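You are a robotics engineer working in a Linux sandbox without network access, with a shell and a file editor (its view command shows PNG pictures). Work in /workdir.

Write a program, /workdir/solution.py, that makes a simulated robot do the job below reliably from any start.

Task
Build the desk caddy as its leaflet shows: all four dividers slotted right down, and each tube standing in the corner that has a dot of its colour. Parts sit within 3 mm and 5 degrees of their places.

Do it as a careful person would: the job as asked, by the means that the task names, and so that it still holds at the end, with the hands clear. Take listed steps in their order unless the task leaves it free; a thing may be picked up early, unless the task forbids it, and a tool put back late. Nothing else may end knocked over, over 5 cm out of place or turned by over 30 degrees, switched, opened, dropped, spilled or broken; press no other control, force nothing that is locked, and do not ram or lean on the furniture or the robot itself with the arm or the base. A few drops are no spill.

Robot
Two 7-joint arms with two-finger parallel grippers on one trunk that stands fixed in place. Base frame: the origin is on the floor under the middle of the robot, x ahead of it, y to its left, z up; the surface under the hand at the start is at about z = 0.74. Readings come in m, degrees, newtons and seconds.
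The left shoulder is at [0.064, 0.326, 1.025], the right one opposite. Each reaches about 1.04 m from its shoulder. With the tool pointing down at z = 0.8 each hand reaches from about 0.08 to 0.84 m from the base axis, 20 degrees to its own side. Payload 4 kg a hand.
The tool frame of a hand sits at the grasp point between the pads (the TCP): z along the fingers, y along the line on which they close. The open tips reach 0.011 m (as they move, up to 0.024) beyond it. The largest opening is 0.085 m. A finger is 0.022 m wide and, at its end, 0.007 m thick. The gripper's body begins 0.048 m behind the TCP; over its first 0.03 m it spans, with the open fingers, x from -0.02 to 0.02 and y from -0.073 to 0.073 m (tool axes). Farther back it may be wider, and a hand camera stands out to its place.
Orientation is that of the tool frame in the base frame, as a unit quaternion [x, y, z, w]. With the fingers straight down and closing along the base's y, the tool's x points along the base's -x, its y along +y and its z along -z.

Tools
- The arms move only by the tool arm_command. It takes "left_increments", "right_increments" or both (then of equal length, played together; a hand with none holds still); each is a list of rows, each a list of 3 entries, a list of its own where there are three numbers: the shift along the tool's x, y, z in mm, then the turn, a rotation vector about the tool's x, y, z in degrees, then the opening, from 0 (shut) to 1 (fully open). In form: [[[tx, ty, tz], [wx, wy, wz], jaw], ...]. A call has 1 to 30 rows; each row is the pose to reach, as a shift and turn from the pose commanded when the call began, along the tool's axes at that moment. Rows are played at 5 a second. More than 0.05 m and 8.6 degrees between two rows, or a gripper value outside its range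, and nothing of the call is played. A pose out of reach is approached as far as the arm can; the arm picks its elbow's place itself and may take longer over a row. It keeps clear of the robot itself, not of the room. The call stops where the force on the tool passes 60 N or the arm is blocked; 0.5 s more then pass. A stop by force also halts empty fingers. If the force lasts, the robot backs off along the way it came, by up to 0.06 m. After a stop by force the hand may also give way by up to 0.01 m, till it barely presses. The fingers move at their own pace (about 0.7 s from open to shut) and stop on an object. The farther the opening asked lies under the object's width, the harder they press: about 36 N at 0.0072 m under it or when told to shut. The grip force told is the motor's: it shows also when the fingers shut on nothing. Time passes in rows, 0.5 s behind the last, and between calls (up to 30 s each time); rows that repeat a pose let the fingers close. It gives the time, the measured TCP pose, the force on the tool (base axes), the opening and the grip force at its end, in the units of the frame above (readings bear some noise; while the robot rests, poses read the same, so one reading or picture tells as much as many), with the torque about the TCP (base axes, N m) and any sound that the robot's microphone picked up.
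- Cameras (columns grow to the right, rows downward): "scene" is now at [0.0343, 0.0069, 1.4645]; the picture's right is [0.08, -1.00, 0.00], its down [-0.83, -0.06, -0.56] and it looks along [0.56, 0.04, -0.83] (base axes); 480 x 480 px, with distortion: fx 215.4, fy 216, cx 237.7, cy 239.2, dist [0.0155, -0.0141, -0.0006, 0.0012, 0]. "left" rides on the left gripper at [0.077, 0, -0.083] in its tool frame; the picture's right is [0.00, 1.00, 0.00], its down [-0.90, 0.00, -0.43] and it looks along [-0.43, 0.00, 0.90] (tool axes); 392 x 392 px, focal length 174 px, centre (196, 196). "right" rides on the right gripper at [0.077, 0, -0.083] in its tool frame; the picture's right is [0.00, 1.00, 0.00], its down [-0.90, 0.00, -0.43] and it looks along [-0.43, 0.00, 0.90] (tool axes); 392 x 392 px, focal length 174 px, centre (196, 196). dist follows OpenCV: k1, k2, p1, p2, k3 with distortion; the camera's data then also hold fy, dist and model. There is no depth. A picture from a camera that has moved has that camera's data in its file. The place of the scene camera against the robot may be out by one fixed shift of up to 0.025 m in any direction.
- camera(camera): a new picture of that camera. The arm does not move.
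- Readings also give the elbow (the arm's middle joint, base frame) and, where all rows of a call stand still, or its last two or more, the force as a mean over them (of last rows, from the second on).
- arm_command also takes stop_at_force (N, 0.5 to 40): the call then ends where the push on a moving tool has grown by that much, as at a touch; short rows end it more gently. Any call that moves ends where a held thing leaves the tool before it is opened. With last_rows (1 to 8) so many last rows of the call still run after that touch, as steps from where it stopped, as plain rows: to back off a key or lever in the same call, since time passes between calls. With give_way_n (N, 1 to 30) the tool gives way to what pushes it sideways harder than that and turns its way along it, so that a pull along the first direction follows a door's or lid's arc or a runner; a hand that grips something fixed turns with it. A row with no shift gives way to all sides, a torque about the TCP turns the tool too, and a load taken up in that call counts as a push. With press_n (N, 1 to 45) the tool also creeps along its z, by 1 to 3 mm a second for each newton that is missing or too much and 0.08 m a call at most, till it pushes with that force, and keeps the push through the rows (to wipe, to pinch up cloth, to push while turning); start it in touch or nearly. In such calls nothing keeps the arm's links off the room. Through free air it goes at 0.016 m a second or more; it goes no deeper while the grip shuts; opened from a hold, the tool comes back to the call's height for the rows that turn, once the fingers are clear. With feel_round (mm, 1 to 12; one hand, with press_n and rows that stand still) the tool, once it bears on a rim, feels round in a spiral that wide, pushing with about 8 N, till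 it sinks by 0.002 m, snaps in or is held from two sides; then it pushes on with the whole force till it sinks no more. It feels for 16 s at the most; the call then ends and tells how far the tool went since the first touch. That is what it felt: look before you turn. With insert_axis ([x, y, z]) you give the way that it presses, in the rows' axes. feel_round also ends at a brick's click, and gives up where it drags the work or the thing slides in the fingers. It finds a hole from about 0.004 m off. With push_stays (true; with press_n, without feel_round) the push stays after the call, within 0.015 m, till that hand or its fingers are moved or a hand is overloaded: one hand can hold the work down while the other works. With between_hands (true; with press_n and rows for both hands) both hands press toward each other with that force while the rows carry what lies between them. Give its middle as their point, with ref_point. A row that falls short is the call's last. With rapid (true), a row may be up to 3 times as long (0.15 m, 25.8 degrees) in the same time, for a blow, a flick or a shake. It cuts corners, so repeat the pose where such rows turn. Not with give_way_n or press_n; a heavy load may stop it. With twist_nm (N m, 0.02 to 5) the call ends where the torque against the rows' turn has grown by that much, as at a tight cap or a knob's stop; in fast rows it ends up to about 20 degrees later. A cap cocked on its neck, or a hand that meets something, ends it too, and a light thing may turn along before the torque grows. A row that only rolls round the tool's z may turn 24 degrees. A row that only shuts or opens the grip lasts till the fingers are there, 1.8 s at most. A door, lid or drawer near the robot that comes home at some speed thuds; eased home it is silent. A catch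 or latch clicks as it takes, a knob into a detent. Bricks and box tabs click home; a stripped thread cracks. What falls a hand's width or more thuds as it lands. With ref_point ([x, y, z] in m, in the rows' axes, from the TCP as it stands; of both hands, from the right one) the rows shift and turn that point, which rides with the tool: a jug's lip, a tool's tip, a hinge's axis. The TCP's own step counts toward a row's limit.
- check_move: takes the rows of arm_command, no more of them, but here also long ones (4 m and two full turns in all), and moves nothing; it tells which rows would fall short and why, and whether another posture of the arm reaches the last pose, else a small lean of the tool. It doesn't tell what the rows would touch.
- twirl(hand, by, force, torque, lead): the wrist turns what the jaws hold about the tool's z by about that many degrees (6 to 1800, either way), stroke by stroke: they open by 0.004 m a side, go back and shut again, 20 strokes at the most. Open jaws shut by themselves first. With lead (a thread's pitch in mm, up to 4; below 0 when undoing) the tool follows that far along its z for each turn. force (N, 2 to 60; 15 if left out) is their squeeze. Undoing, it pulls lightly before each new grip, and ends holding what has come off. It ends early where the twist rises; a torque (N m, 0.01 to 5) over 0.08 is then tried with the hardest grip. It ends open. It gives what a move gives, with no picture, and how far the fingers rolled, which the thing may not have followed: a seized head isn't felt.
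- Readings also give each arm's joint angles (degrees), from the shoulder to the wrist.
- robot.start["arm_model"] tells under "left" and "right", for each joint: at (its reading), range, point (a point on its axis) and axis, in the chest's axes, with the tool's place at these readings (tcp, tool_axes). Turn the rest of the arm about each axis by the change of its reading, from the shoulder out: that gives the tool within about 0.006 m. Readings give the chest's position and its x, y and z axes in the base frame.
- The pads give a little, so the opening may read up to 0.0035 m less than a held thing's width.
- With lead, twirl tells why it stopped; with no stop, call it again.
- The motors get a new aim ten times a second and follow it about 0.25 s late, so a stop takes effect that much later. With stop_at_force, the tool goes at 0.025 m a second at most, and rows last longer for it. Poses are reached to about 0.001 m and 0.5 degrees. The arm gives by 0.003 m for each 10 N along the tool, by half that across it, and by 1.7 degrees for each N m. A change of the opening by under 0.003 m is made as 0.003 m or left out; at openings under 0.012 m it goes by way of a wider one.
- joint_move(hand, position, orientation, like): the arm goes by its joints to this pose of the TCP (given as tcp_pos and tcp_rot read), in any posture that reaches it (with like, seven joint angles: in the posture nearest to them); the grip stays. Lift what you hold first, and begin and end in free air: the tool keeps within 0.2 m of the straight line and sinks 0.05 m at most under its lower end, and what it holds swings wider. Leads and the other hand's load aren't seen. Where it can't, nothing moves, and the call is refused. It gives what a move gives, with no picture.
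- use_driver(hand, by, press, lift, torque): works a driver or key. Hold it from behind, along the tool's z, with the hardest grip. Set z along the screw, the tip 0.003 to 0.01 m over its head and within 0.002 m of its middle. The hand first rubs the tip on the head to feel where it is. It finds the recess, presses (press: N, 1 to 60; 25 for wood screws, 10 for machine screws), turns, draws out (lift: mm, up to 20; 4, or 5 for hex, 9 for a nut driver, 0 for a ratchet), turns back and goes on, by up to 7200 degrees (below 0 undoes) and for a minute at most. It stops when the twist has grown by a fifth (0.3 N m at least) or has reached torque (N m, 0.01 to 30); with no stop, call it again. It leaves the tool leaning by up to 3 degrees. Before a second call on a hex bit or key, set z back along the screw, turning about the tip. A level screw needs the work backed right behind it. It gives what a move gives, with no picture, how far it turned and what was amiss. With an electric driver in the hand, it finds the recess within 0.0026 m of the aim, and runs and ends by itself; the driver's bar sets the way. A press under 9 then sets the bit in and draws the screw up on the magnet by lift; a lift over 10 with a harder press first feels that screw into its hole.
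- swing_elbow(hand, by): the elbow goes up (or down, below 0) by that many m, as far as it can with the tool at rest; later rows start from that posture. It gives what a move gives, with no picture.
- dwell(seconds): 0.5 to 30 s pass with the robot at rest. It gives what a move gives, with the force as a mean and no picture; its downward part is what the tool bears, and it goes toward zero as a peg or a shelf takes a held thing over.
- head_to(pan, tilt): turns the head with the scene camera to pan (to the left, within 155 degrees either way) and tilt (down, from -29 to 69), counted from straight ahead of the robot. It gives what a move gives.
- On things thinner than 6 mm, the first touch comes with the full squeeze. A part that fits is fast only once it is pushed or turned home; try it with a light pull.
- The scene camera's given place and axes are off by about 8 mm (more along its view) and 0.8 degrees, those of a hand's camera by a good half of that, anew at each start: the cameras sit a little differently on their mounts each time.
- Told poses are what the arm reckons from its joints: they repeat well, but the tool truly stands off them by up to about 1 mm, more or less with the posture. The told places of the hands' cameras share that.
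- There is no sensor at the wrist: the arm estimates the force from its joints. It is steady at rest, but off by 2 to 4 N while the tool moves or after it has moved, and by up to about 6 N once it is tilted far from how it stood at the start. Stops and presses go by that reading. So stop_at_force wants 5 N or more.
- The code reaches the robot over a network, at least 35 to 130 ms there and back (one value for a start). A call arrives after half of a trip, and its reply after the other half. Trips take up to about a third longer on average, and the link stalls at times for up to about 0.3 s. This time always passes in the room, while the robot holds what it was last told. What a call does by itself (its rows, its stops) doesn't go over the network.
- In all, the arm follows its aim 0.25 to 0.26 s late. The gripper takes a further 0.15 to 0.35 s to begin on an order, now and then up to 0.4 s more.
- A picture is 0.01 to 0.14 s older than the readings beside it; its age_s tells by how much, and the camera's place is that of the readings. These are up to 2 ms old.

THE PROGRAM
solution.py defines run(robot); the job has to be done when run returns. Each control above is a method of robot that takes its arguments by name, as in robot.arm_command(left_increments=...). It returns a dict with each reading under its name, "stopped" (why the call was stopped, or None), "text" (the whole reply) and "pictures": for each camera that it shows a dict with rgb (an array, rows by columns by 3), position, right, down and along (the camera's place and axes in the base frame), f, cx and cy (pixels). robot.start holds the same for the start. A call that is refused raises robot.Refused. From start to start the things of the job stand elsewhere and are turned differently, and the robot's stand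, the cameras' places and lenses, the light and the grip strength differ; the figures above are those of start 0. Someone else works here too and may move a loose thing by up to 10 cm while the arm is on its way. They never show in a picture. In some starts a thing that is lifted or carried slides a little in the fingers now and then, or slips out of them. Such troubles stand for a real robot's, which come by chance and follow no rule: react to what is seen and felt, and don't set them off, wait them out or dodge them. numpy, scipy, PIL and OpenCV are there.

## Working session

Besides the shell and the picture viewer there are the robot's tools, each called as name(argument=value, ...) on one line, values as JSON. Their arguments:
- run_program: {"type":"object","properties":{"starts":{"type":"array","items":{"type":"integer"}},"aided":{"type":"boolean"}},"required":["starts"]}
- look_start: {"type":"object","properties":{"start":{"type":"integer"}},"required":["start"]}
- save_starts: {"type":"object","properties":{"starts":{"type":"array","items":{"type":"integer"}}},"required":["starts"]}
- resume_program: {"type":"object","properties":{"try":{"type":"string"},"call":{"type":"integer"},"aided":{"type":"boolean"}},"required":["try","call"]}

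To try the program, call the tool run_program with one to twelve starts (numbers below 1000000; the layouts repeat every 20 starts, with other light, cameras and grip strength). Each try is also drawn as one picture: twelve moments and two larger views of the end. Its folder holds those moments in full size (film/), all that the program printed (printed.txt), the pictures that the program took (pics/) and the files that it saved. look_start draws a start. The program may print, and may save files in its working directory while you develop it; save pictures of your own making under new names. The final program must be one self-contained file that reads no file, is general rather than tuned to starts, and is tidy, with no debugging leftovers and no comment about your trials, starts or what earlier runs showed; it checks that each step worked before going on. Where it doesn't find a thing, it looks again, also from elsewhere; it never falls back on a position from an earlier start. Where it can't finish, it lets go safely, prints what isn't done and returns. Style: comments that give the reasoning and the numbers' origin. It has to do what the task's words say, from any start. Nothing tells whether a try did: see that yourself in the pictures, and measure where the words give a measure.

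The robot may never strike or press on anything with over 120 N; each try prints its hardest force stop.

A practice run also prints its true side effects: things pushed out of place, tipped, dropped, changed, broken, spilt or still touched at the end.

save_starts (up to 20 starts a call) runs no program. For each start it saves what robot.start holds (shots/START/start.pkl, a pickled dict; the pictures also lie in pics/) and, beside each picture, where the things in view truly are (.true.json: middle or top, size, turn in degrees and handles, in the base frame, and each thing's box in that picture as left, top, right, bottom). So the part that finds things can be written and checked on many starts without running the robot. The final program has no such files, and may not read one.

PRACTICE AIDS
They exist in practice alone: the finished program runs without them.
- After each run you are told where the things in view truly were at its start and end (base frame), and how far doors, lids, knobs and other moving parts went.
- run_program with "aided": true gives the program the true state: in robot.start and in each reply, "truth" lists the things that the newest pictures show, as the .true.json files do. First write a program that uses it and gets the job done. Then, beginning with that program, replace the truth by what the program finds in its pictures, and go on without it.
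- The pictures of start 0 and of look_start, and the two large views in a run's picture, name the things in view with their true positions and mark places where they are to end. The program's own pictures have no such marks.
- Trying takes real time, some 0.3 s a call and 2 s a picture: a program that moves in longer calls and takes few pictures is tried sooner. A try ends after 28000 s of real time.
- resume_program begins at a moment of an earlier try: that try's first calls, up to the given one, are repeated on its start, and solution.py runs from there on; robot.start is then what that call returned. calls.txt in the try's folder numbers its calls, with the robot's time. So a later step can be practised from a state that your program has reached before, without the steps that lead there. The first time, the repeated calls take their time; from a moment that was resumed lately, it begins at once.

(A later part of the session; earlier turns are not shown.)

```bash
cd /workdir && cat src/d_bench.py
```

```text
# ---------------------------------------------------------------------------------------------
# The bench: what is where, and how it is found.

# A right fit has a merit of 0.7 to 0.95, a wrong one up to about 0.4.
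SURE, DOUBTFUL = 0.55, 0.25


class Bench:
    def __init__(self, robot):
        self.robot, self.readings = robot, robot.start
        self.arms = Arm(self, "left"), Arm(self, "right")
        self.arms[0].other, self.arms[1].other = self.arms[::-1]
        self.board, self.leaflet, self.shell = Board(), Leaflet(), Shell()
        self.cards = [Card(f"short divider {n}", False) for n in (1, 2, 3)] + [Card("long divider", True)]
        self.tubes = [Tube("yellow", 110 * MM), Tube("blue", 110 * MM),
                      Tube("purple", 80 * MM), Tube("green", 80 * MM)]
        self.parts = self.cards + self.tubes    # in the leaflet's order
        self.dots = {}                          # colour -> corner of the shell (signs of x and y)
        self.missing = {}                       # part -> where it was last, if anywhere
        self.seated = {}                        # part -> its place, in the shell's frame

    def call(self, control, **arguments):
        try:
            self.readings = getattr(self.robot, control)(**arguments)
        except self.robot.Refused as refusal:
            raise Setback(f"{control} was refused: {refusal}")
        return self.readings

    def withdraw(self):
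        """Sends the empty hands to rest. The last to come leaves first, as it knows a way out."""
        for arm in sorted(self.arms, key=lambda arm: -arm.arrived):
            arm.go_home()

    def solids(self, *without):
        things = [self.board, self.leaflet, self.shell, *self.parts]
        return [(thing, thing.pose) for thing in things if thing.pose is not None and thing not in without]

    def surface(self, points):
        """The height of the mat or the table under these points."""
        on_mat = (np.abs(moved(inverse(self.board.pose), points)[:, :2]) < Board.HALF).all(1)
        return np.where(on_mat, MAT_Z, TABLE_Z)

    def clutter(self, *without):
        """A tree that tells how far a point (x, y) is from the nearest thing."""
        return cKDTree(np.concatenate([moved(pose, thing.skin)[:, :2] for thing, pose in self.solids(*without)]))

    def mat_points(self, step):
        xs, ys = (np.linspace(-half, half, 1 + round(2 * half / step)) for half in (0.12, 0.32))
        return moved(self.board.pose, pose_grid(xs, ys, [0], [np.eye(4)])[:, :3, 3])

    def ways(self, arm, start, goal):
        """Ways to the goal, each as the points (x, y) to pass and a cost. A part is carried over
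        bare mat as far as it can be, since a fall onto other things could upset them."""
        start, end = start[:2, 3], goal[:2, 3]
        if not arm.load or np.linalg.norm(end - start) < 0.03:
            return [([], 0), ([(start + end) / 2 - 0.12 * X[:2]], 0.3)]
        clutter = self.clutter(arm.load)
        part = goal @ arm.hold
        at = (inverse(self.shell.pose) @ part)[:2, 3]
        doors = [[]]
        if (np.abs(at) < Shell.HALF).all():
            # Points just outside the four walls, level with the goal along each wall.
            extent = np.abs((moved(part, arm.load.corners) - part[:3, 3]) @ self.shell.pose[:3, :2]).max(0)
            doors += [[end + self.shell.pose[:2, k] * (sign * (Shell.HALF[k] + extent[k] + 0.02) - at[k])]
                      for k in (0, 1) for sign in (-1, 1)]
        ways = []
        for middle, door in itertools.product([[]] + [[point[:2]] for point in self.mat_points(0.07)], doors):
            line = [start, *middle, *door, end]
            cost = 0.06 * (len(line) - 2)
            for a, b in zip(line, line[1:]):
                near = clutter.query(np.linspace(a, b, 12) + (part[:2, 3] - end))[0]
                cost += np.linalg.norm(b - a) * (1 + 4 * np.clip(1.5 - near / 0.04, 0, 1).mean())
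            ways.append((middle + door, cost))
        return ways

    # -- Keeping track of the parts -----------------------------------------------------------

    def holder(self, part):
        return next((arm for arm in self.arms if arm.load is part), None)

    def found(self, part, pose):
        part.pose = pose
        self.missing.pop(part, None)
        arm = self.holder(part)
        if arm:
            arm.hold = inverse(arm.pose) @ pose

    def lose(self, part):
        """The part isn't where it was thought to be. If it is held, it is to be set down first."""
        if self.holder(part):
            self.holder(part).fumbled = True
        else:
            self.missing[part], part.pose = part.place.copy(), None
            self.seated.pop(part, None)

    def check_loads(self):
        """Brings held parts along with their hands, and notices when one is gone."""
        for arm in self.arms:
            part = arm.load
            if part:
                part.pose = arm.pose @ arm.hold
                if not arm.holds():
                    arm.load = None
                    self.lose(part)
                    raise Setback(f"the {part.name} slipped from the {arm.name} hand")

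    def refit(self, part, views, unsure, others=()):
        """Fits a known part to new views; if that is poor, from the `others` guesses too."""
        solids = self.solids(part)
        best = Fit(part, part.pose, views, solids, unsure)
        if best.merit < 0.75:
            fits = [Fit(part, guess, views, solids, unsure) for guess in others]
            best = max([best] + fits, key=lambda fit: fit.merit - 0.05 * (fit is not best))
        return best

    def right_way_up(self, part, fit, views):
        """Only its notch tells a short divider from the same one upside down."""
        if part not in self.cards[:3]:
            return fit
        flipped = Fit(part, fit.pose @ spin(X, 180), views, self.solids(part), spread(1, 1), (2, 1.5))
        return flipped if flipped.merit > fit.merit + 0.015 else fit

    def move_shell(self, pose):
        self.shell.pose = pose
        for part, place in self.seated.items():
            part.pose = pose @ place

    def track_shell(self, views, again=True):
        """Follows the shell, with what is in it, if it was moved. Gives whether it was."""
        before, unsure = self.shell.pose, spread((5, 5, 0), (0, 0, 3))
        fit = Fit(self.shell, before, views, self.solids(self.shell), unsure)
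        if fit.seen < 40:
            return False
        if fit.merit < 0.7:
            near = np.arange(-0.12, 0.121, 0.012)
            poses = before @ pose_grid(near, near, [0], [spin(Z, yaw) for yaw in range(-60, 61, 10)])
            search = ColourSearch(self.shell.probes, views, self.solids(self.shell, *self.seated))
            self.move_shell(search.best(poses, spread((6, 6, 0), (0, 0, 5)))[0][0])
            other = Fit(self.shell, self.shell.pose, views, self.solids(self.shell), unsure, (9, 6, 4, 2.5, 1.5))
            self.move_shell(before)
            fit = other if other.merit > fit.merit + 0.1 else fit
        if fit.merit < 0.4:
            if again:
                self.withdraw()
                self.track_shell(self.look_round(self.shell.place + Shell.RIM * Z), again=False)
            raise Setback("the shell wasn't where it had been")
        if within(step_between(before, fit.pose), 3, 1.5):
            return False
        self.move_shell(fit.pose)
        return True

    def check_parts(self, views):
        """Counts a part as missing if its place is in plain sight and it isn't there."""
        for part in self.parts:
            if part.pose is not None and not self.holder(part):
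                fit = Fit(part, part.pose, views, self.solids(part), part.unsure, (3, 2, 1.5))
                if fit.seen > 30 and fit.merit < 0.35:
                    self.lose(part)

    def anchor(self, views):
        """Corrects each view by the shell in it. What is then fitted is right against the shell,
        whatever the arms and their cameras are off by."""
        for view in views:
            fit = Fit(self.shell, self.shell.pose, [view], self.solids(self.shell), spread(1.5, 0.5))
            view.anchor = self.shell.pose @ inverse(fit.pose) @ view.anchor

    # -- The first look round -----------------------------------------------------------------

    def survey(self):
        self.missing = {part: None for part in self.parts}
        for part in self.parts:
            part.pose = None
        for arm in self.arms:
            arm.offset = np.zeros(3)
            arm.unwind()
        self.find_board_and_leaflet(self.find_shell_roughly())

        close, wide, shells = [], [], []
        for arm in self.arms:
            close += self.calibrate(arm)
            area = moved(self.board.pose, rectangle(0.12, 0.14, 0.03, 0.1)[0])
            area[:, 1] += 0.25 * arm.side
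            for azimuth, tilt in ((-100 * arm.side, 30), (180, 35), (110 * arm.side, 30)):
                wide += arm.look(area, azimuth, tilt, 0.3)
            arm.go_home()
            # Seen from afar as well, a shifted camera is told from a turned one.
            shells.append(Fit(self.shell, self.shell.pose, [view for view in close + wide if view.arm is arm], [],
                              spread((3, 3, 0), (0, 0, 2)), (3, 2, 1.5, 1.5), arm).pose)
        # Each arm is off by a millimetre or two; both are set right to the middle between them.
        self.shell.pose = nudged(shells[0], step_between(*shells) / 2)
        for arm, shell in zip(self.arms, shells):
            if not within(step_between(shell, self.shell.pose), 4, 1):
                raise Setback("the shell was moved between the two hands' looks")
            arm.offset = self.shell.place - shell[:3, 3]
            arm.aim = frame(arm.offset) @ arm.aim
        self.read_dots(close)
        self.find_parts(close[::3] + wide)

    def find_shell_roughly(self):
        """Finds the shell in the scene camera's picture, turning the head if need be."""
        poses = pose_grid(np.arange(0.25, 0.85, 0.012), np.arange(-0.5, 0.5, 0.012), [MAT_Z],
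                          [spin(Z, yaw) for yaw in range(-90, 90, 12)])
        for pan in (0, 25, -25):
            self.call("head_to", pan=pan, tilt=50)
            views = [View(self.robot.camera(camera="scene")["pictures"]["scene"], [arm.hand for arm in self.arms])]
            pose, score = ColourSearch(self.shell.probes, views, []).best(poses, spread((6, 6, 0), (0, 0, 5)))[0]
            if score > 0.42:
                self.shell.pose = pose
                return views + [arm.snap() for arm in self.arms]
        raise Setback("the shell is nowhere to be seen")

    def find_board_and_leaflet(self, views):
        """The shell stands on the board, and the leaflet behind it."""
        turns = np.array([spin(Z, yaw) for yaw in range(-28, 29, 4)])
        x, y, _ = self.shell.place
        ys = y + np.arange(-0.24, 0.25, 0.012)
        for thing, poses in (
                (self.board, pose_grid(x + np.arange(-0.15, 0.15, 0.012), ys, [MAT_Z], [*turns, *turns @ spin(Z, 180)])),
                (self.leaflet, pose_grid(x + np.arange(0.1, 0.36, 0.008), ys, [TABLE_Z], turns @ Leaflet.SLOPE))):
            thing.pose = ColourSearch(thing.probes, views, []).best(poses, spread((5, 5, 0), (0, 0, 1.5)))[0][0]

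    def calibrate(self, arm):
        """Finds how the camera sits on its hand, some 5 mm and half a degree from where it is
        told, from pictures of the shell's rim taken with the hand turned and leaning all ways."""
        for attempt in range(3):
            rim = moved(self.shell.pose, rectangle(*Shell.HALF, Shell.RIM, 0.05)[0])
            out = bearing(self.shell.place - arm.shoulder) + 20 * attempt
            views, arm.mount = [], np.zeros(6)
            for turn, azimuth, tilt in ((-120, -120, 25), (-60, 130, 20), (0, 0, 0), (0, 180, 30),
                                        (60, -130, 20), (120, 120, 25)):
                views += arm.look(rim, out + azimuth, tilt, 0.21, out + turn)
            if len(views) < 4:
                continue
            search = ColourSearch(self.shell.probes, views, [])
            guess, _ = search.polished(self.shell.pose, spread((20, 20, 0), (0, 0, 4)))
            fit = Fit(self.shell, guess, views, [], spread((10, 10, 0), (0, 0, 3)), (9, 7, 5, 3, 2, 1.5, 1.5), arm)
            self.shell.pose = fit.pose
            if fit.merit > 0.7:
                return views
        raise Setback(f"the {arm.name} camera doesn't make out the shell")

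    def read_dots(self, views):
        """Gives each tube the corner whose dot is most like it, no corner twice."""
        corners = list(itertools.product((1, -1), repeat=2))
        likeness = np.zeros((4, 4))
        for view, (k, corner) in itertools.product(views, enumerate(corners)):
            ring = Tube.ring(np.arange(0, 360, 45), Shell.FLOOR + MM, 6 * MM) + (*(Shell.CORNER * corner), 0)
            ring = moved(self.shell.pose, ring)
            pixels = view.pixels(moved(inverse(view.pose), ring))
            seen = view.shows(pixels) & ~view.hides(ring, self.solids())
            for n, tube in enumerate(self.tubes):
                likeness[n, k] += sampled(view.likeness(tube.colour), pixels) @ seen / len(ring)
        order = max(itertools.permutations(range(4)), key=lambda order: likeness[range(4), order].sum())
        if likeness[range(4), order].min() < 0.5:
            raise Setback("the dots in the shell can't be read")
        self.dots = {tube.colour: corners[k] for tube, k in zip(self.tubes, order)}

    def find_parts(self, views):
        """Finds the tubes wherever they are, and the dividers if they stand in their racks."""
        self.find_board_and_leaflet(views)
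        fit = Fit(self.board, self.board.pose, views, self.solids(), spread((5, 5, 0), (0, 0, 1)))
        if fit.merit < 0.4:
            raise Setback("the board can't be made out")
        self.board.pose = fit.pose
        # The nearest short divider goes first, so that none is lifted over another.
        for card, rack in reversed(list(zip(self.cards, Board.RACKS))):
            guess = self.board.pose @ frame(rack + card.height / 2 * Z) @ spin(Z, 90)
            self.judge(card, Fit(card, guess, views, self.solids(), spread((2, 2, 0.5), (2, 0.3, 1))))
        for tube in self.tubes:
            self.judge(tube, self.search_tube(tube, views))

    def judge(self, part, fit):
        if fit.merit > SURE:
            self.found(part, fit.pose)
        else:
            self.missing[part] = fit.pose[:3, 3]

    # -- Finding a part that is missing -------------------------------------------------------

    def rests(self, part, pose):
        """Whether a part at this pose would lie on something, neither afloat nor sunk in."""
        points = moved(pose, part.skin)
        gaps = [thing.depth_of(moved(inverse(at), points)).min() for thing, at in self.solids(part)]
        return abs(min((points[:, 2] - self.surface(points)).min(), *gaps)) < 4 * MM

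    def search_tube(self, tube, views):
        """The best fit of the tube in these views: standing, lying, or at any slant on other things."""
        solids = self.solids(tube)
        x, y, _ = self.board.place
        space = pose_grid(x + np.arange(-0.22, 0.36, 0.015), y + np.arange(-0.6, 0.6, 0.015),
                          np.arange(0.76, 0.86, 0.015), [np.eye(4)])
        blobs = ColourSearch([(5 * MM * np.r_[[Z], [-Z]], tube.colour, 1)], views, solids)
        search = ColourSearch(tube.probes, views, solids)
        lying = [spin(Z, yaw) @ spin(Y, 90) for yaw in range(0, 180, 20)]
        slanting = [spin(Z, yaw) @ spin(Y, tilt) for yaw in range(0, 360, 30) for tilt in (15, 45, 75)]
        fits = []
        for blob, _ in blobs.best(space, np.zeros(6), 3, 0.07):
            xs, ys, zs = blob[:3, 3, None] + np.arange(-0.036, 0.04, 0.012)
            starts = search.best(pose_grid(xs[1::2], ys[1::2], zs[1::2], slanting), spread(8, 10))
            for rise, turns, yaw in ((tube.height / 2, [np.eye(4)], 0), (Tube.RADIUS, lying, 7)):
                poses = pose_grid(xs, ys, [0], turns)
                poses[:, 2, 3] = self.surface(poses[:, :3, 3]) + rise
                starts += search.best(poses, spread((6, 6, 0), (0, 0, yaw)))
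            for pose, _ in starts:
                fits.append(Fit(tube, pose, views, solids, spread(5, (5, 5, 0)), (8, 6, 4, 3, 2, 1.5)))
            if max(fit.merit for fit in fits) > 0.7:
                break
        best = max(fits, key=lambda fit: fit.merit)
        # The colour search is loosest along the tube, where only a few edges hold it.
        fits = [Fit(tube, best.pose @ frame(slide * MM * Z), views, solids, spread(4, (4, 4, 0)))
                for slide in (0, -14, -7, 7, 14)]
        return max(fits, key=lambda fit: fit.merit)

    def search_card(self, card, views):
        """The best fit of the divider in these views, or None if they hold no likely edge."""
        solids = self.solids(card)
        search = LineSearch(card, views, solids, self.board, self.leaflet)
        guesses = search.guesses()
        if not len(guesses):
            return None
        fits = [Fit(card, pose, views, solids, spread(3, 4))
                for pose, _ in search.best(guesses, spread(3, 3 if card.long else 5), 8, 8 * MM)]
        # Known edges bear out a wrong pose too, and so does any line in a view that has it edge on.
        for fit, newness in zip(fits, search.scores(np.array([fit.pose for fit in fits]))):
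            fit.support = (fit.support + fit.worst) / 2 * min(1, newness / 0.35)
            fit.support *= 1 if self.rests(card, fit.pose) else 0.5
        return self.right_way_up(card, max(fits, key=lambda fit: fit.merit), views)

    def look_round(self, spot):
        """Four pictures of a spot from all sides, by the nearer hand that is free."""
        arm = min(self.arms, key=lambda arm: np.linalg.norm(spot - arm.shoulder) + bool(arm.load))
        arm.other.go_home()
        points = spot + rectangle(0.04, 0.04, 0, 0.04)[0]
        out = bearing(spot - arm.shoulder)
        return [view for turn in (-135, -45, 45, 135) for view in arm.look(points, out + turn, 32, 0.23)]

    def find(self, part):
        """Looks for a missing part: where it was last, then all over the table."""
        search = self.search_card if part in self.cards else self.search_tube
        last = self.missing[part]
        spots = [self.board.place + (x, y, 0.02) for x in (-0.08, 0.14) for y in (-0.42, -0.21, 0, 0.21, 0.42)]
        if last is not None:
            last = np.r_[last[:2], MAT_Z + 0.02]
            spots = [last] + sorted(spots, key=lambda spot: np.linalg.norm(spot - last))
        for spot in spots:
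            for closer in (False, True):
                views = self.look_round(spot)
                self.track_shell(views)
                fit = search(part, views) if len(views) > 1 else None
                if not fit or fit.merit < DOUBTFUL:
                    break
                if fit.merit > SURE and (closer or np.linalg.norm(fit.pose[:3, 3] - spot) < 0.08):
                    self.found(part, fit.pose)
                    self.check_parts(views)    # what fell may have hit something else
                    return
                spot = fit.pose[:3, 3]
        raise Setback(f"the {part.name} is nowhere to be seen")
```

```bash
cd /workdir && cat src/e_job.py
```

```text
# ---------------------------------------------------------------------------------------------
# Ways to take hold of a part.

class Grip:
    """`tool` is the tool's pose in the part's frame and `width` the part's between the pads; the
    fingers come in at `opening` and leave at `release`. `cost` ranks it among the others."""

    def __init__(self, tool, cost, width, opening, release, pinch=False, aside=0):
        # A hand that comes in off centre, to miss a neighbour, draws the part to its middle.
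        self.tool, self.centred = tool @ frame(aside * Y), tool
        self.cost, self.pinch = cost, pinch
        self.width, self.opening, self.release = width, opening, release


def face_grips(card):
    """By the faces, from the top edge: the only grip with which a divider can be slotted in."""
    depths = (31, 10) if card.long else (11, 6)     # of the pads' middle, 15 mm beyond the TCP
    return [Grip(frame((along * MM, 0, card.height / 2 - depth * MM)) @ pointing_down(0, lean) @ frame(-15 * MM * Z),
                 abs(along) / 20 + (depth != depths[0]) + (lean / 40) ** 2, Card.THICKNESS, 21 * MM, 16 * MM)
            for lean in range(-40, 41, 10) for along in (0, -12, 12, -24, 24) for depth in depths]


def edge_grips(card):
    """A pinch across the top and bottom edges near one end, for a divider that lies."""
    down = -card.pose[2, :3]
    into = Y * np.sign(down[1])
    middle = Card.WING / 2 - card.height / 2
    ends = (72, 58, 83) if card.long else (33, 20)
    grips = []
    # Square to the card grips best; upright, the lower finger gets nearer to the ground. The pads'
    # friction holds the card up to some 25 degrees out of square.
    slope = np.degrees(np.arctan2(down[2], abs(down[1])))
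    for skew in {0, *(np.clip(slope * share, -25, 25).round() for share in (0.5, 1))}:
        ahead = unit(into + np.tan(np.radians(skew)) * Z)
        width = Card.WING * np.cos(np.radians(skew)) + Card.THICKNESS * np.sin(np.radians(abs(skew)))
        past = Card.WING / 2 * np.sin(np.radians(abs(skew)))    # to the farther edge
        for end, side, camera, lean, depth, spare in itertools.product(
                ends, (-1, 1), (-1, 1), (0, -12, 12, -25, 25), (5, 1.2), (14, 8)):
            axes = frame(axes=np.column_stack([camera * X, np.cross(ahead, camera * X), ahead])) @ spin(Y, lean)
            # The tips' leading corner goes `depth` beyond the middle of the card's thickness.
            back = tip_reach(width) + 11 * MM * np.tan(np.radians(abs(lean))) - past - depth * MM
            cost = (end != ends[0]) + (camera == side) + abs(lean) / 15 + abs(skew) / 15 + (depth < 5) + (spare < 14)
            grips.append(Grip(frame((side * end * MM, 0, middle)) @ axes @ frame(-back * Z), 0.6 * cost,
                              width, width + spare * MM, Card.WING + 12 * MM, pinch=True))
    return grips


def round_grips(tube):
    """Across the tube near its upper end, which leaves the fingers above the shell's rim."""
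    insets = (40, 22) if tube.height > 0.1 else (18, 30)
    grips = []
    for lean, inset, (opening, aside) in itertools.product(
            (0, *range(15, 91, 15), *range(-15, -91, -15)), insets, ((68, 0), (54, 0), (54, -6), (54, 6))):
        tool = frame((tube.height / 2 - inset * MM) * Z) @ pointing_down(0, lean) @ frame(-8 * MM * Z)
        cost = 0.4 * (inset != insets[0]) + 0.6 * (opening < 68) + abs(aside) / 3
        if hand_shape(68).depth_of(moved(inverse(tool), tube.skin)).min() > 3 * MM:
            grips.append(Grip(tool, cost, 2 * Tube.RADIUS, opening * MM, 52 * MM, aside=aside * MM))
    return grips


# ---------------------------------------------------------------------------------------------
# The job.

class Job:
    BACK = 55 * MM      # the hand takes its last look at a part this far short of the grip
    DEPTH = Shell.RIM - Shell.FLOOR
    HOVER = DEPTH + 14 * MM     # a part is lined up this far above its place
    PATIENCE = 6

    def __init__(self, robot):
        self.bench = Bench(robot)
        self.shunned = []   # tool poses at which a step failed

    # -- Where a part is to go ----------------------------------------------------------------

    def places(self, part):
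        """The part's free places in the shell's frame. Of the short dividers' slots, the one
        farthest from the racks comes first, so that none is carried over another."""
        bench, rise = self.bench, Shell.FLOOR + part.height / 2
        if part in bench.tubes:
            return [frame((*(Shell.CORNER * bench.dots[part.colour]), rise))]
        if part.long:
            return [frame(rise * Z) @ spin(Z, 90)]
        slots = [frame((0, k * Shell.SLOT_PITCH, rise)) for k in (-1, 0, 1)]
        racks = moved(inverse(bench.shell.pose) @ bench.board.pose, Board.RACKS).mean(0)
        slots.sort(key=lambda slot: -np.linalg.norm(slot[:3, 3] - racks))
        taken = [place for other, place in bench.seated.items() if other is not part]
        return [slot for slot in slots if not any(np.allclose(slot, place) for place in taken)]

    def note_if_seated(self, part):
        """The task allows 3 mm and 5 degrees. The slots and cells leave less play than that, so
        what matters is that the part is in them and right down; a fit may be off by a millimetre."""
        bench = self.bench
        bench.seated.pop(part, None)
        for place in self.places(part):
            off = inverse(bench.shell.pose @ place) @ part.pose
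            upright = abs(off[2, 2]) if part in bench.tubes else min(off[2, 2], abs(off[0, 0]))
            if np.linalg.norm(off[:2, 3]) < 4 * MM and off[2, 3] < 3 * MM and upright > np.cos(np.radians(5)):
                bench.seated[part], part.pose = place, bench.shell.pose @ place
        return part in bench.seated

    def free_spots(self, part):
        """A few points on the mat, well apart, that are far from other things and near the robot."""
        points = self.bench.mat_points(0.02)
        merit = np.minimum(self.bench.clutter(part).query(points[:, :2])[0], 0.1)
        merit -= 0.1 * np.linalg.norm(points - part.place, axis=1) + 0.1 * np.abs(points[:, 1])
        spots = []
        for _ in range(3):
            spots.append(points[np.argmax(merit)])
            merit[np.linalg.norm(points - spots[-1], axis=1) < 0.1] = -np.inf
        return spots

    def stages(self, part):
        """Where a part may be taken, as (cost, action, function of arm and grip giving poses). All
        but the first are detours, for a part that can't be put in its place as it is held."""
        spots = self.free_spots(part)

        def on_mat(turns):
            return lambda arm, grip: [frame(spot - moved(turn, part.corners)[:, 2].min() * Z) @ turn
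                                      for spot in spots for turn in turns]

        def home(arm, grip):
            return [] if grip.pinch else [self.bench.shell.pose @ self.places(part)[0]]

        def between_hands(arm, grip):
            # With the top edge tipped toward the other arm, both hands lean by 45 degrees.
            return [raised(frame(spot), TALLEST + 0.035) @ spin(Z, yaw) @ spin(X, 45 * arm.side)
                    for spot in spots for yaw in (0, -25, 25)] if grip.pinch else []

        def lying(tilts):
            return on_mat([spin(Z, yaw) @ spin(X, tilt) for yaw in range(0, 360, 45) for tilt in tilts])

        if part in self.bench.tubes:
            # Standing a lying tube up first is worth it where that spares an awkward reach.
            detour = 20 if abs(part.pose[2, 2]) > 0.9 else 3, self.set_down, on_mat([np.eye(4)])
            return [(0, self.insert, home), detour, (40, self.set_down, lying([90]))]
        return [(0, self.insert, home), (20, self.hand_over, between_hands), (40, self.set_down, lying([90, 35]))]

    # -- Choosing a grip ----------------------------------------------------------------------

    def efforts(self, arm, tools):
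        """How awkward it is to work at these tool poses, with room to back off and to lift."""
        slant = angle(tools[:, :3, 2], -Z)
        nearby = np.array([tools, frame(0.08 * Z) @ tools, tools @ frame(-self.BACK * Z)])
        costs = arm.strain(nearby).max(0) + np.where(slant < 75, (slant / 35) ** 2, np.inf)
        costs += 0.5 * (arm.joints(tools)[:, 6] / 150) ** 2 + np.abs(tools[:, 1, 3] - arm.shoulder[1])
        for tool in self.shunned:
            costs += 1.5 * (np.abs(tools - tool)[:, :3] < (0.3, 0.3, 0.3, 0.015)).all((1, 2))
        return costs

    @staticmethod
    def clearance(room, tool, grip, picking):
        """The least gap round the hand at work and on its way in or out."""
        away, opening = (-tool[:3, 2], grip.opening) if picking else (Z, grip.release)
        gap = np.inf
        for distance, width in ((0, opening), (0, grip.width), (0.015, opening), (0.03, opening), (0.055, opening)):
            pose = frame(distance * away) @ tool
            # A pinch may graze what the card lies on, since it feels its way.
            gap = min(gap, room.gap(pose, width) + 2.5 * MM * grip.pinch)
            if gap < 1.5 * MM:
                break
        return gap

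    def easiest(self, room, tools, efforts, grip, picking):
        """The cost and the number of the best of these tool poses that has room."""
        best = np.inf, None
        for k in np.argsort(efforts):
            if efforts[k] >= best[0]:
                break
            gap = self.clearance(room, tools[k], grip, picking)
            cost = efforts[k] + max(0, 1 - gap / (8 * MM)) ** 2 * 2
            if gap > 1.5 * MM and cost < best[0]:
                best = cost, k
        return best

    def plan(self, part, arms):
        """The best (arm, grip, part's pose as gripped), with a view to where the part is to go."""
        giver = self.bench.holder(part)
        if part in self.bench.tubes:
            grips = round_grips(part)
            # With its x upward, one of a lying tube's symmetries faces straight up.
            self.bench.found(part, part.pose @ spin(Z, bearing(part.pose[2, :2])))
        else:
            grips = face_grips(part) + ([] if giver else edge_grips(part))
        starts = part.pose @ part.symmetries
        rooms = {arm: (Room(arm, [part]), Room(arm, [part], arm.other.rest)) for arm in arms}
        best, least = None, np.inf
        for detour, _, goals in self.stages(part):
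            if detour >= least:
                break
            options = []
            for arm, grip in itertools.product(arms, grips):
                ends = goals(arm, grip)
                picks = starts @ grip.tool
                if len(ends) and angle(picks[:, :3, 2], -Z).min() < 75:
                    drops = (np.array(ends)[:, None] @ part.symmetries @ grip.centred).reshape(-1, 4, 4)
                    # Reaching across would put this arm in the way of the one that watches.
                    across = 2 * np.abs(picks[:, 1, 3] - arm.shoulder[1])
                    efforts = self.efforts(arm, picks) + across, self.efforts(arm, drops) + detour
                    options.append((grip.cost + efforts[0].min() + efforts[1].min(), arm, grip, picks, drops, efforts))
            for bound, arm, grip, picks, drops, efforts in sorted(options, key=lambda option: option[0]):
                if bound >= least:
                    break
                cost, pick = self.easiest(rooms[arm][0], picks, efforts[0], grip, True)
                if pick is not None:
                    more, _ = self.easiest(rooms[arm][1], drops, efforts[1], grip, False)
                    if grip.cost + cost + more < least:
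                        best, least = (arm, grip, starts[pick]), grip.cost + cost + more
        if not best:
            self.bench.lose(part)
            raise Setback(f"the {part.name} lies where no hand can take it")
        return best

    # -- Taking a part ------------------------------------------------------------------------

    def fetch(self, part, arms):
        bench, giver = self.bench, self.bench.holder(part)
        arm, grip, pose = self.plan(part, arms)
        bench.found(part, pose)
        tool = pose @ grip.tool
        self.shunned.append(tool)
        if not giver:
            # Anything within 10 cm may have been moved into the hand's way.
            area = tool[:3, 3] - 0.07 * tool[:3, 2] + rectangle(0.1, 0.1, -0.07, 0.07)[0]
            heading = tilt_and_heading(tool)[1]
            bench.check_parts(arm.look(area, heading, 10, 0.3, heading))
            if bench.missing:
                self.shunned.pop()
                raise Setback(f"the {next(iter(bench.missing)).name} isn't where it was")
        arm.jaw = grip.opening
        arm.go(tool @ frame(-self.BACK * Z))

        # It may have been moved meanwhile.
        views = [hand.snap() for hand in (arm, giver) if hand]
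        fit = bench.refit(part, views, part.unsure)
        if grip.pinch or giver:
            fit = bench.right_way_up(part, fit, views)
        if fit.seen > 20 and fit.merit < 0.45:
            bench.lose(part)
            raise Setback(f"the {part.name} isn't where it was")
        bench.found(part, fit.pose)
        if not within(step_between(pose, fit.pose), 6, 6):
            raise Setback(f"the {part.name} lies otherwise than it seemed")

        tool = part.pose @ grip.tool
        if grip.pinch:
            # A flat divider is only 3 mm high, so the tips feel for the ground. They stand out
            # farther as they shut, and are drawn back by that much.
            arm.approach(tool @ frame(-6 * MM * Z), 5 * MM, 9)
            if arm.approach(tool @ frame(5 * MM * Z), 2 * MM, 6, expected=8 * MM):
                arm.move(arm.aim @ frame((tip_reach(grip.opening) - tip_reach(grip.width) + 0.3 * MM) * Z))
        else:
            arm.approach(tool, 5 * MM, 9)
        if step_between(arm.pose, tool)[2] > 5 * MM or not self.shut_on(arm, part, grip):
            arm.set_jaw(grip.opening)
            arm.move(tool @ frame(-self.BACK * Z))
            bench.lose(part)
            raise Setback(f"the {arm.name} hand didn't get hold of the {part.name}")
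        self.shunned.pop()

        if giver:
            giver.let_go(giver.grip.release)
            giver.move(giver.aim @ frame(-0.07 * Z))
            giver.go_home()
        else:
            # Out of a rack the way is along the divider, which may lean a little.
            stands = abs(part.pose[2, 2]) > 0.99
            if arm.shift(20 * MM * (part.pose[:3, 2] * np.sign(part.pose[2, 2]) if stands else Z), 5 * MM, feel=20):
                arm.let_go(grip.opening)
                bench.lose(part)
                raise Setback(f"the {part.name} is stuck")
        arm.clear_off()

    def shut_on(self, arm, part, grip):
        """Shuts the fingers on the part, taking it from the other hand if that holds it."""
        giver = self.bench.holder(part)
        if giver:
            giver.load = None
        if grip.width > 0.02:
            # A tube, or a card on its edges, could be crushed: the fingers slow down before it and
            # ask for only 4 mm less than its width, which gives some 20 N.
            arm.set_jaw(grip.width + 5 * MM)
            arm.set_jaw(grip.width - 4 * MM)
        else:
            arm.set_jaw(0)
        if not arm.holds() or arm.width > grip.width + 7 * MM:
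            if giver:
                giver.load = part
            return False
        arm.load, arm.grip, arm.hold, arm.fumbled = part, grip, inverse(grip.centred), False
        if grip.pinch:
            arm.hold = inverse(arm.pose) @ part.pose
        return True

    # -- Taking it on -------------------------------------------------------------------------

    def deliver(self, arm):
        """Takes the held part to the best place that this hand can reach with it."""
        part, room = arm.load, Room(arm)
        for _, action, goals in self.stages(part):
            ends = [] if arm.fumbled and action != self.set_down else goals(arm, arm.grip)
            if len(ends):
                tools = (np.array(ends)[:, None] @ part.symmetries @ inverse(arm.hold)).reshape(-1, 4, 4)
                # Of poses that are about as good, the one with least turning is taken.
                turning = np.abs(arm.joints(tools) - arm.joints(arm.aim))[:, 6] / 200
                _, best = self.easiest(room, tools, self.efforts(arm, tools) + turning, arm.grip, False)
                if best is not None:
                    self.shunned.append(tools[best])
                    return action(arm, tools[best])
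        raise Setback(f"the {arm.name} hand can't take the {part.name} anywhere")

    def hand_over(self, arm, tool):
        arm.go(tool)
        part = arm.load
        views = [arm.snap()]
        fit = self.bench.refit(part, views, spread(3, 6), [part.pose @ spin(X, tilt) for tilt in (-20, -10, 10, 20)])
        fit = self.bench.right_way_up(part, fit, views)
        if fit.merit < SURE:
            self.bench.lose(part)
            raise Setback(f"the {part.name} has shifted in the {arm.name} hand")
        self.bench.found(part, fit.pose)
        self.fetch(part, [arm.other])

    def set_down(self, arm, tool):
        arm.go(frame(25 * MM * Z) @ tool)
        self.put_down(arm)

    def put_down(self, arm):
        """Lowers the held part onto whatever is below, and lets go. It may tip or roll then."""
        part = arm.load
        height = moved(part.pose, part.corners)[:, 2].min() - TABLE_Z
        arm.approach(frame(-(height + 15 * MM) * Z) @ arm.aim, 3 * MM, 7, expected=30 * MM)
        arm.let_go(arm.grip.release)
        self.bench.lose(part)
        arm.move(arm.aim @ frame(-self.BACK * Z))

    def watch(self, arm, tool):
        """Posts the other hand where it sees the held part's foot, clear of its way down to `tool`."""
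        part, watcher = arm.load, arm.other
        toward = watcher.shoulder - part.place
        if part in self.bench.cards:
            # A divider's own hand sees it edge on, so this one looks at its face.
            toward = part.pose[:3, 1] * np.sign(part.pose[:3, 1] @ toward)
        points = moved(part.pose, part.skin)
        points = points[points[:, 2] < points[:, 2].min() + 0.025][::7]
        watcher.face(points, bearing(toward), 55, 0.2, room=Room(watcher, other_at=[arm.pose, tool]),
                     blinds=self.bench.solids(part))

    def line_up(self, arm, place):
        """Looks at the held part over the shell, and gives the tool pose that would seat it."""
        bench, part = self.bench, arm.load
        views = [arm.snap(), arm.other.snap()]
        bench.track_shell(views)
        bench.anchor(views)
        # It may have slid or swung in the fingers, but stays square to them.
        slides = [frame(drop * MM * Z) @ arm.pose @ frame(15 * MM * Z) @ spin(Y, swing) @ frame(-15 * MM * Z) @ arm.hold
                  for drop in (0, -7, -14, 7) for swing in (0, -7, 7, -15, 15, -24, 24)]
        fit = bench.refit(part, views, spread((3, 1.5, 3), (1, 3, 1)) if part in bench.cards else part.unsure, slides)
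        if fit.merit < 0.45:
            bench.lose(part)
            raise Setback(f"the {part.name} has shifted in the {arm.name} hand")
        bench.found(part, fit.pose)
        return bench.shell.pose @ place @ inverse(arm.hold)

    def insert(self, arm, planned):
        bench, part = self.bench, arm.load
        place = inverse(bench.shell.pose) @ planned @ arm.hold
        arm.go(frame(self.HOVER * Z) @ planned)
        self.watch(arm, planned)
        # The openings leave 1.5 to 2 mm to each side. After a miss the aim is varied by less than that.
        for aside in ((0, 0), (0, 0), (1.2, 0), (-1.2, 0), (0, 1.2), (0, -1.2)):
            for _ in range(4):
                tool = self.line_up(arm, place)
                if not within(step_between(planned, tool), 15, 6):
                    raise Setback(f"the {part.name} or the shell has shifted, so the way is planned anew")
                if within(step_between(arm.pose, frame(self.HOVER * Z) @ tool), 3, 1.2):
                    break
                arm.move(frame(self.HOVER * Z) @ tool, 5 * MM)
            tool = frame((bench.shell.pose @ place)[:3, :2] @ aside * MM) @ tool
            arm.settle(frame((self.DEPTH + 4 * MM) * Z) @ tool)
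            if self.lower(arm, tool):
                break
            arm.shift((tool[2, 3] + self.HOVER - arm.aim[2, 3]) * Z, 5 * MM)
        else:
            raise Setback(f"the {part.name} doesn't go into its place")

        arm.let_go(arm.grip.release)
        arm.shift(self.HOVER * Z, 8 * MM)
        self.inspect([part], [arm.snap(), arm.other.snap()])
        if part not in bench.seated:
            raise Setback(f"the {part.name} isn't right in its place")

    def lower(self, arm, tool):
        """Lowers the part until it touches, and gives whether that is on the shell's floor."""
        touched = arm.approach(raised(arm.aim, tool[2, 3] - 8 * MM), 2 * MM, 9, expected=10.5 * MM)
        return touched and abs(arm.pose[2, 3] - tool[2, 3]) < 2.5 * MM

    def inspect(self, parts, views):
        """Checks in these views whether the parts are in their places."""
        bench = self.bench
        bench.track_shell(views)
        bench.anchor(views)
        for part in parts:
            fit = bench.refit(part, views, part.unsure)
            if fit.seen > 20 and fit.merit < 0.4:
                bench.lose(part)
            else:
                bench.found(part, fit.pose)
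                self.note_if_seated(part)

    # -- The whole ----------------------------------------------------------------------------

    def advance(self, part):
        """Does the next thing that brings the part nearer to its place."""
        bench = self.bench
        bench.withdraw()
        if bench.missing:
            lost = next(iter(bench.missing))
            bench.find(lost)
            self.note_if_seated(lost)
        elif bench.holder(part):
            self.deliver(bench.holder(part))
        else:
            self.fetch(part, bench.arms)

    def review(self):
        """Looks the whole caddy over from all sides."""
        self.bench.withdraw()
        self.inspect(self.bench.parts, self.bench.look_round(self.bench.shell.place + 0.06 * Z))

    @staticmethod
    def attempt(step, *arguments):
        try:
            step(*arguments)
            return True
        except Setback as setback:
            print(f"Setback: {setback}")
            return False

    def build(self):
        bench = self.bench
        if not any(self.attempt(bench.survey) for _ in range(3)):
            return
        for _ in range(3):
            for part in bench.parts:
                self.shunned, setbacks = [], 0
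                while part not in bench.seated or bench.missing:
                    setbacks += 1 - self.attempt(self.advance, part) + 0.1
                    if setbacks > self.PATIENCE:
                        return
            if self.attempt(self.review) and len(bench.seated) == len(bench.parts):
                return

    def finish(self):
        """Puts down what a hand still holds, takes the hands away and tells what is left undone."""
        for arm in self.bench.arms:
            arm.fumbled = True
            for step in (self.deliver, self.put_down):
                if arm.load:
                    self.attempt(self.bench.withdraw)
                    self.attempt(step, arm)
        self.attempt(self.bench.withdraw) or self.attempt(self.bench.withdraw)
        undone = [part.name for part in self.bench.parts if part not in self.bench.seated]
        print("Not in place: " + ", ".join(undone) if undone else "The caddy is built.")


def run(robot):
    job = Job(robot)
    job.build()
    job.finish()
```

```bash
cd /workdir && cat dev/hooks.py dev/build.sh dev/brief.sh dev/off.py dev/ed.py
```

```text
# ======================= development hooks (not in the final program) =======================
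import builtins, pickle, time, traceback
np.set_printoptions(precision=2, suppress=True, linewidth=220)
_T0 = time.process_time()
_B = [None]
def log(*a): builtins.print('%5.0f %4.0f' % (_B[0].readings['time'] if _B[0] else 0, time.process_time() - _T0), *a, file=open('log.txt', 'a'))
def print(*a): log('>>>', *a); builtins.print(*a)
def show(p): return None if p is None else np.r_[p[:3, 3] * 1000, Rotation.from_matrix(p[:3, :3]).as_rotvec(degrees=True)].round(1)
def tshow(p):
    t, h = tilt_and_heading(p); return '%s h%.0f tilt(%.0f,%.0f)' % ((p[:3, 3] * 1000).round(1), h, t[0], t[1])
def state(b): return dict(things={t.name: t.pose for t in [b.board, b.leaflet, b.shell, *b.parts]}, offsets=[a.offset for a in b.arms], mounts=[a.mount for a in b.arms], last={p.name: v for p, v in b.missing.items()}, seated={p.name: v for p, v in b.seated.items()}, loads=[(a.load and a.load.name, a.hold, a.jaw) for a in b.arms], dots=b.dots, readings={k: v for k, v in b.readings.items() if k not in ('pictures',)}, truth=_TR)
def pack(v): return dict(rgb=v.rgb.astype(np.uint8), told=v.told, focal=v.focal, middle=v.middle, anchor=v.anchor, arm=v.arm and v.arm.name, hands=[(round(h.boxes[5, 1, 1] * -2000), p) for h, p in v.hands], truth=getattr(v, 'truth', None))
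_N = [0]; _TR = []
def dump(tag, b, views, **kw):
    _N[0] += 1
    pickle.dump(dict(state=state(b), views=[pack(v) for v in views], **kw), open(f'd{_N[0]:02d}_{tag}.pkl', 'wb')); return f'd{_N[0]:02d}'
def truth_of(part, pose, views):
    key = {'shell': 'caddy shell', 'long divider': 'long'}.get(part.name, part.name.split()[0])
    T = [t for v in views for t in getattr(v, 'truth', []) if t['name'].startswith(key)]
    if not T or pose is None: return ''
    c = pose[:3, 3] + (0.023 * Z if part.name == 'shell' else 0)
    t = min(T, key=lambda t: np.linalg.norm(t['centre'] - c))
    e = c - t['centre']; S = [t for v in views for t in getattr(v, 'truth', []) if t['name'].startswith('caddy shell')]
    rel = '' if not S else ' rel %s' % ((e - (_B[0].shell.place + 0.023 * Z - S[0]['centre'])) * 1000).round(1)
    return 'err %s%s yaw %s tilt %s (fit %.1f %.1f)' % ((e * 1000).round(1), rel, t['yaw'], t['tilt'], bearing(pose[:3, 0]), angle(pose[:3, 2], Z))
def wrap(cls, name):
    def deco(f):
        old = getattr(cls, name)
        setattr(cls, name, lambda *a, **k: f(old, *a, **k))
    return deco
@wrap(Bench, '__init__')
def _(old, b, robot):
    old(b, robot); _B[0] = b
    cam = robot.camera
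    class R:
        Refused = robot.Refused; start = robot.start
        def __getattr__(s, n): return getattr(robot, n)
        def camera(s, **k):
            r = cam(**k); _TR[:] = r.get('truth', []); return r
    b.robot = R()
@wrap(Arm, 'snap')
def _(old, a):
    v = old(a); v.truth = list(_TR); return v
@wrap(Bench, 'survey')
def _(old, b):
    old(b)
    log('survey', [np.r_[a.mount[:3] * 1000, a.mount[3:]].round(1) for a in b.arms], b.arms[0].offset * 1000, 'board', show(b.board.pose), 'shell', show(b.shell.pose), 'missing', [p.name for p in b.missing])
@wrap(Bench, 'find_parts')
def _(old, b, views):
    dump('survey', b, views); old(b, views)
    for p in b.parts: log('  ', p.name, truth_of(p, p.pose, views) or show(p.pose))
@wrap(Bench, 'refit')
def _(old, b, part, views, *a):
    import sys
    who = sys._getframe(2).f_code.co_name
    d = dump(who, b, views, part=part.name) if who != 'inspect' or len(views) < 3 or part is b.parts[0] else ''
    f = old(b, part, views, *a)
    st = step_between(part.pose, f.pose)
    log('    refit', who, d, part.name, 'm %.2f n %d' % (f.merit, f.seen), np.r_[st[:3] * 1000, st[3:]].round(1), truth_of(part, f.pose, views))
    return f
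for _n in ('search_card', 'search_tube'):
    @wrap(Bench, _n)
    def _(old, b, part, views):
        d = dump('search', b, views, part=part.name) if len(views) < 7 else ''
        f = old(b, part, views)
        log('    search', d, part.name, len(views), f and ('m %.2f n %d' % (f.merit, f.seen), show(f.pose), truth_of(part, f.pose, views)))
        return f
@wrap(Bench, 'track_shell')
def _(old, b, views, **k):
    p = b.shell.pose
    try: r = old(b, views, **k)
    except Setback: log('   shell lost', dump('shell', b, views)); raise
    if r: log('   shell moved', dump('shell', b, views), show(p), show(b.shell.pose), truth_of(b.shell, b.shell.pose, views))
    return r
@wrap(Bench, 'check_parts')
def _(old, b, views):
    d = dump('check', b, views); before = set(b.missing); poses = {p: p.pose for p in b.parts}
    old(b, views)
    for p in set(b.missing) - before: log('   check lost', d, p.name, truth_of(p, poses[p], views))
_att = Job.attempt
def _attempt(step, *a):
    ok = _att(step, *a); r = _B[0].readings
    if not ok: log('      ', *['%s F%s q%s' % (np.round(np.array(r[a + '_tcp_pos']) * 1000), np.round(r[a + '_ft_force']), np.round(r[a + '_joint angles'])) for a in ('left', 'right')])
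    return ok
Job.attempt = staticmethod(_attempt)
@wrap(Bench, 'call')
def _(old, b, control, **k):
    q = b.readings.get(k.get('hand', '') + '_joint angles'); t = b.readings['time']
    try: r = old(b, control, **k)
    except Setback as e: log('   refused', e); raise
    if control == 'swing_elbow': log('    swing', k['hand'], np.round(q), np.round(r[k['hand'] + '_joint angles']), '%.1f s' % (r['time'] - t), r['stopped'])
    return r
@wrap(Arm, 'move')
def _(old, a, goal, *b, **k):
    r = old(a, goal, *b, **k)
    if r: log('    touch', a.name, (step_between(a.pose, goal)[:3] * 1000).round(1), b[1:], k, a.bench.readings[a.name + '_ft_force'])
    return r
@wrap(Job, 'plan')
def _(old, j, part, arms):
    try: r = old(j, part, arms)
    except Setback: log('   no plan', dump('plan', j.bench, [], part=part.name)); raise
    arm, grip, pose = r
    log('PLAN', part.name, arm.name, 'pinch' * grip.pinch, 'cost %.1f' % grip.cost, tshow(pose @ grip.tool))
    return r
for _n in ('insert', 'hand_over', 'set_down'):
    @wrap(Job, _n)
    def _(old, j, arm, tool):
        log('  TO', old.__name__, tshow(tool)); return old(j, arm, tool)
@wrap(Arm, 'unwind')
def _(old, a):
    if a.tangled: log('   unwind', a.name, np.round(a.bench.readings[a.name + '_joint angles']))
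    return old(a)
@wrap(Job, 'lower')
def _(old, j, arm, tool):
    m0 = (arm.pose - tool)[:2, 3] * 1000
    r = old(j, arm, tool)
    log('    lower', r, 'from', m0.round(1), 'to', ((arm.pose - tool)[:3, 3] * 1000).round(1), j.bench.readings[arm.name + '_ft_force'], j.bench.readings[arm.name + '_ft_torque'], 'q', np.round(j.bench.readings[arm.name + '_joint angles']))
    return r
@wrap(Job, 'shut_on')
def _(old, j, arm, part, grip):
    r = old(j, arm, part, grip)
    log('    shut', r, arm.width, j.bench.readings[arm.name + '_grasp_force'], j.bench.readings[arm.name + '_ft_force'])
    return r
@wrap(Arm, 'reach')
def _(old, a, goal):
    r = old(a, goal)
    if not r: log('   no route', a.name, tshow(a.aim), tshow(goal), dump('route', a.bench, [], goal=goal, arm=a.name))
    return r
@wrap(Arm, 'face')
def _(old, a, points, *b, **k):
    r = old(a, points, *b, **k)
    if not r: log('   no view', a.name, points.mean(0), np.round(b[:3], 2), dump('view', a.bench, [], points=points, arm=a.name, wish=b))
    elif 'room' in k: log('    watch', a.name, tshow(a.aim), 'eye', (((a.aim @ CAMERA)[:3, 3] - points.mean(0)) * 1000).round())
    return r
_run = run
def run(robot):
    try: _run(robot)
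    except Exception: log(traceback.format_exc())
    log('end')
#!/bin/bash
# build.sh [extra files]: concatenates the sources into solution.py
cd /workdir; cat src/*.py "$@" > solution.py; python3 -c "import ast;ast.parse(open('solution.py').read())" && wc -l solution.py
#!/bin/bash
# brief.sh run-dirs: the log without the lines that went well
for d in "$@"; do echo "== $d"; awk '
/refit/ { for(i=1;i<=NF;i++) if($i=="m"){m=$(i+1)}; if (m+0>=0.55) next }
/shut True|lower True|  watch |  swing /{next}
/  touch / { if ($0 ~ /\(9,\) \{\}/ && $0 ~ / [0-9]\.[0-9 ]?\] \(9/) next }
/PLAN (short|long)|TO insert/ { if ($0 !~ /pinch/ && ENVIRON["ALL"]=="") next }
/search  /{ if ($0 !~ /m 0\.[0-6]/) next }
/^ +[0-9]+ +[0-9]+    (short|long|yellow|blue|purple|green)/{next}
/survey \[/ { if ($0 ~ /missing \[\]/) next }
/no route|no view/ { if (++nr > 8) next }
{print}' $d/log.txt | cut -c1-${W:-170} | head -${N:-45}; done
import sys,pickle,time,json,glob,numpy as np,cv2
exec(''.join(open(f).read() for f in sorted(glob.glob('/workdir/src/*.py'))))
np.set_printoptions(precision=2,suppress=True,linewidth=220)
def show(p): return None if p is None else np.r_[p[:3, 3] * 1000, Rotation.from_matrix(p[:3, :3]).as_rotvec(degrees=True)].round(1)
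def restore(f):
    d=pickle.load(open(f,'rb')); s=d['state']
    class R: start=s['readings']; Refused=KeyError
    b=Bench(R)
    for t in [b.board,b.leaflet,b.shell,*b.parts]: t.pose=s['things'].get(t.name,s['things'].get('mat'))
    for a,o in zip(b.arms,s.get('offsets',[])): a.offset=o; a.aim=a.pose
    for a,m in zip(b.arms,s['mounts']): a.mount=m if m.ndim==1 else step_between(np.eye(4),m)
    b.missing={p:s['last'][p.name] for p in b.parts if p.name in s['last']}; b.dots=s['dots']
    b.named={p.name:p for p in b.parts}; b.seated={b.named[n]:v for n,v in s.get('seated',{}).items()}
    for a,(l,h,j) in zip(b.arms,s.get('loads',[])): a.load=b.named.get(l); a.hold=h; a.jaw=j
    V=[]
    for v in d['views']:
        w=View(dict(rgb=v['rgb'],position=v['told'][:3,3],right=v['told'][:3,0],down=v['told'][:3,1],along=v['told'][:3,2],f=v['focal'][0],fy=v['focal'][1],cx=v['middle'][0]+.5,cy=v['middle'][1]+.5),[(hand_shape(w),p) for w,p in v['hands']],{a.name:a for a in b.arms}.get(v['arm']))
        w.anchor=v['anchor']; w.truth=v.get('truth') or []; V.append(w)
    return b,V,d
def draw(view,items,solids=(),sc=2,crop=None):
    im=cv2.resize(view.rgb.clip(0,255).astype(np.uint8),None,fx=sc,fy=sc,interpolation=cv2.INTER_CUBIC)
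    for th,pose in items:
        if pose is None: continue
        try: e=view.find_edges(th,pose,1.5,[s for s in solids if s[0] is not th])
        except AttributeError:
            for p in view.pixels(moved(inverse(view.pose)@pose,th.corners)): cv2.circle(im,tuple(int(x) for x in np.clip((p+.5)*sc,-9999,9999)),2,(0,255,255),-1)
            continue
        if not e: continue
        px=view.pixels(moved(inverse(view.pose)@pose,e[0]))
        for p,f,c in zip(px,e[1],e[3]):
            ok=c>0.5 and np.linalg.norm(p-f)<1
            cv2.circle(im,tuple(int(x) for x in (p+.5)*sc),1,(0,255,0) if ok else (255,0,0),-1)
    if crop is not None:
        c,n=crop; p=view.pixels(moved(inverse(view.pose),c[None]))[0]*sc
        im=cv2.getRectSubPix(im,(n,n),(float(round(p[0])),float(round(p[1]))))
    return im[...,::-1]
def sheet(ims,n,out='/tmp/a.png'):
    ims=list(ims)
    while len(ims)%n: ims.append(np.zeros_like(ims[0]))
    cv2.imwrite(out,np.vstack([np.hstack(ims[i:i+n]) for i in range(0,len(ims),n)]))
def edit(f):
    global s,F; F='/workdir/'+({'a':'src/a_geometry.py','b':'src/b_vision.py','c':'src/c_motion.py','d':'src/d_bench.py','e':'src/e_job.py','h':'dev/hooks.py'}.get(f,f)); s=open(F).read()
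def sub(a,b):
    global s
    assert s.count(a)==1,(s.count(a),a); s=s.replace(a,b); open(F,'w').write(s)
def between(a,b,new):
    global s
    assert s.count(a)==1,(s.count(a),a)
    i=s.index(a); j=s.index(b,i) if b else len(s); s=s[:i]+new+s[j:]; open(F,'w').write(s)
```

```bash
cd /workdir && cat dev/x_grip.py; cut -c1-200 runs/019_start3/log.txt | tail -30; grep -h "shut" runs/01[0-8]*/log.txt | awk '$5>0.03 {print $5,$6}' | sort -k2 -n | tr '\n' ';'
```

```text
def run(robot):
    b = Bench(robot); a = b.arms[1]
    a.unwind(); b.arms[0].unwind()
    T = {t['name'].split()[0]: t for t in robot.camera(camera='scene')['truth'] if 'tube' in t['name']}
    for c, aims in (('purple', (38, 35)), ('green', (36,)), ('blue', (37, 34, 31)), ('yellow', (33,))):
        p = np.array(T[c]['centre']); h = 0.11 if c in ('blue', 'yellow') else 0.08
        tool = frame(p + (h / 2 - (0.032 if h > 0.1 else 0.010)) * Z) @ pointing_down(0)
        a.jaw = 0.068
        a.move(raised(a.aim, 0.93), 30 * MM); a.move(raised(tool, 0.93), 30 * MM); a.move(tool)
        a.set_jaw(0.047)
        for w in aims:
            a.set_jaw(w * MM); r = b.readings; f = r['right_grasp_force'], r['right_grip_width']
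            r = b.call('dwell', seconds=2)
            print(c, w, f, r['right_grasp_force'], r['right_grip_width'], [l for l in r['text'].split('\n') if 'sound' in l])
        a.set_jaw(0.068); a.move(raised(tool, 0.93))
0.0409 5.7;0.0409 6.5;0.0405 6.6;0.0409 6.6;0.0413 6.6;0.0403 6.8;0.0408 6.9;0.0409 7.1;0.0413 7.3;0.0405 7.4;0.0413 7.5;0.0403 8.0;0.0416 8.0;0.0416 8.0;0.0416 8.4;0.0416 8.6;0.0405 9.8;0.0417 10.0;0.0408 10.1;0.0417 10.1;0.0417 10.1;0.0412 10.6;0.0413 11.5;0.0407 13.0;0.0412 13.1;0.0412 13.3;0.0407 13.4;0.0412 13.4;0.0416 13.7;0.0407 18.2;cut: runs/019_start3/log.txt: No such file or directory
```

```bash
cd /workdir && ls runs/019_start3; cat runs/019_start3/printed.txt
```

```text
calls.txt
film
film.png
pics
printed.txt
solution.py
purple 38 (11.0, 0.04) 10.7 0.04 []
purple 35 (17.6, 0.0389) 17.8 0.0389 []
green 36 (18.0, 0.0396) 17.9 0.0396 []
blue 37 (17.1, 0.04) 16.0 0.04 []
blue 34 (16.4, 0.0377) 16.6 0.0377 []
blue 31 (17.2, 0.0344) 17.2 0.0344 []
yellow 33 (24.1, 0.0366) 19.1 0.0374 []
```

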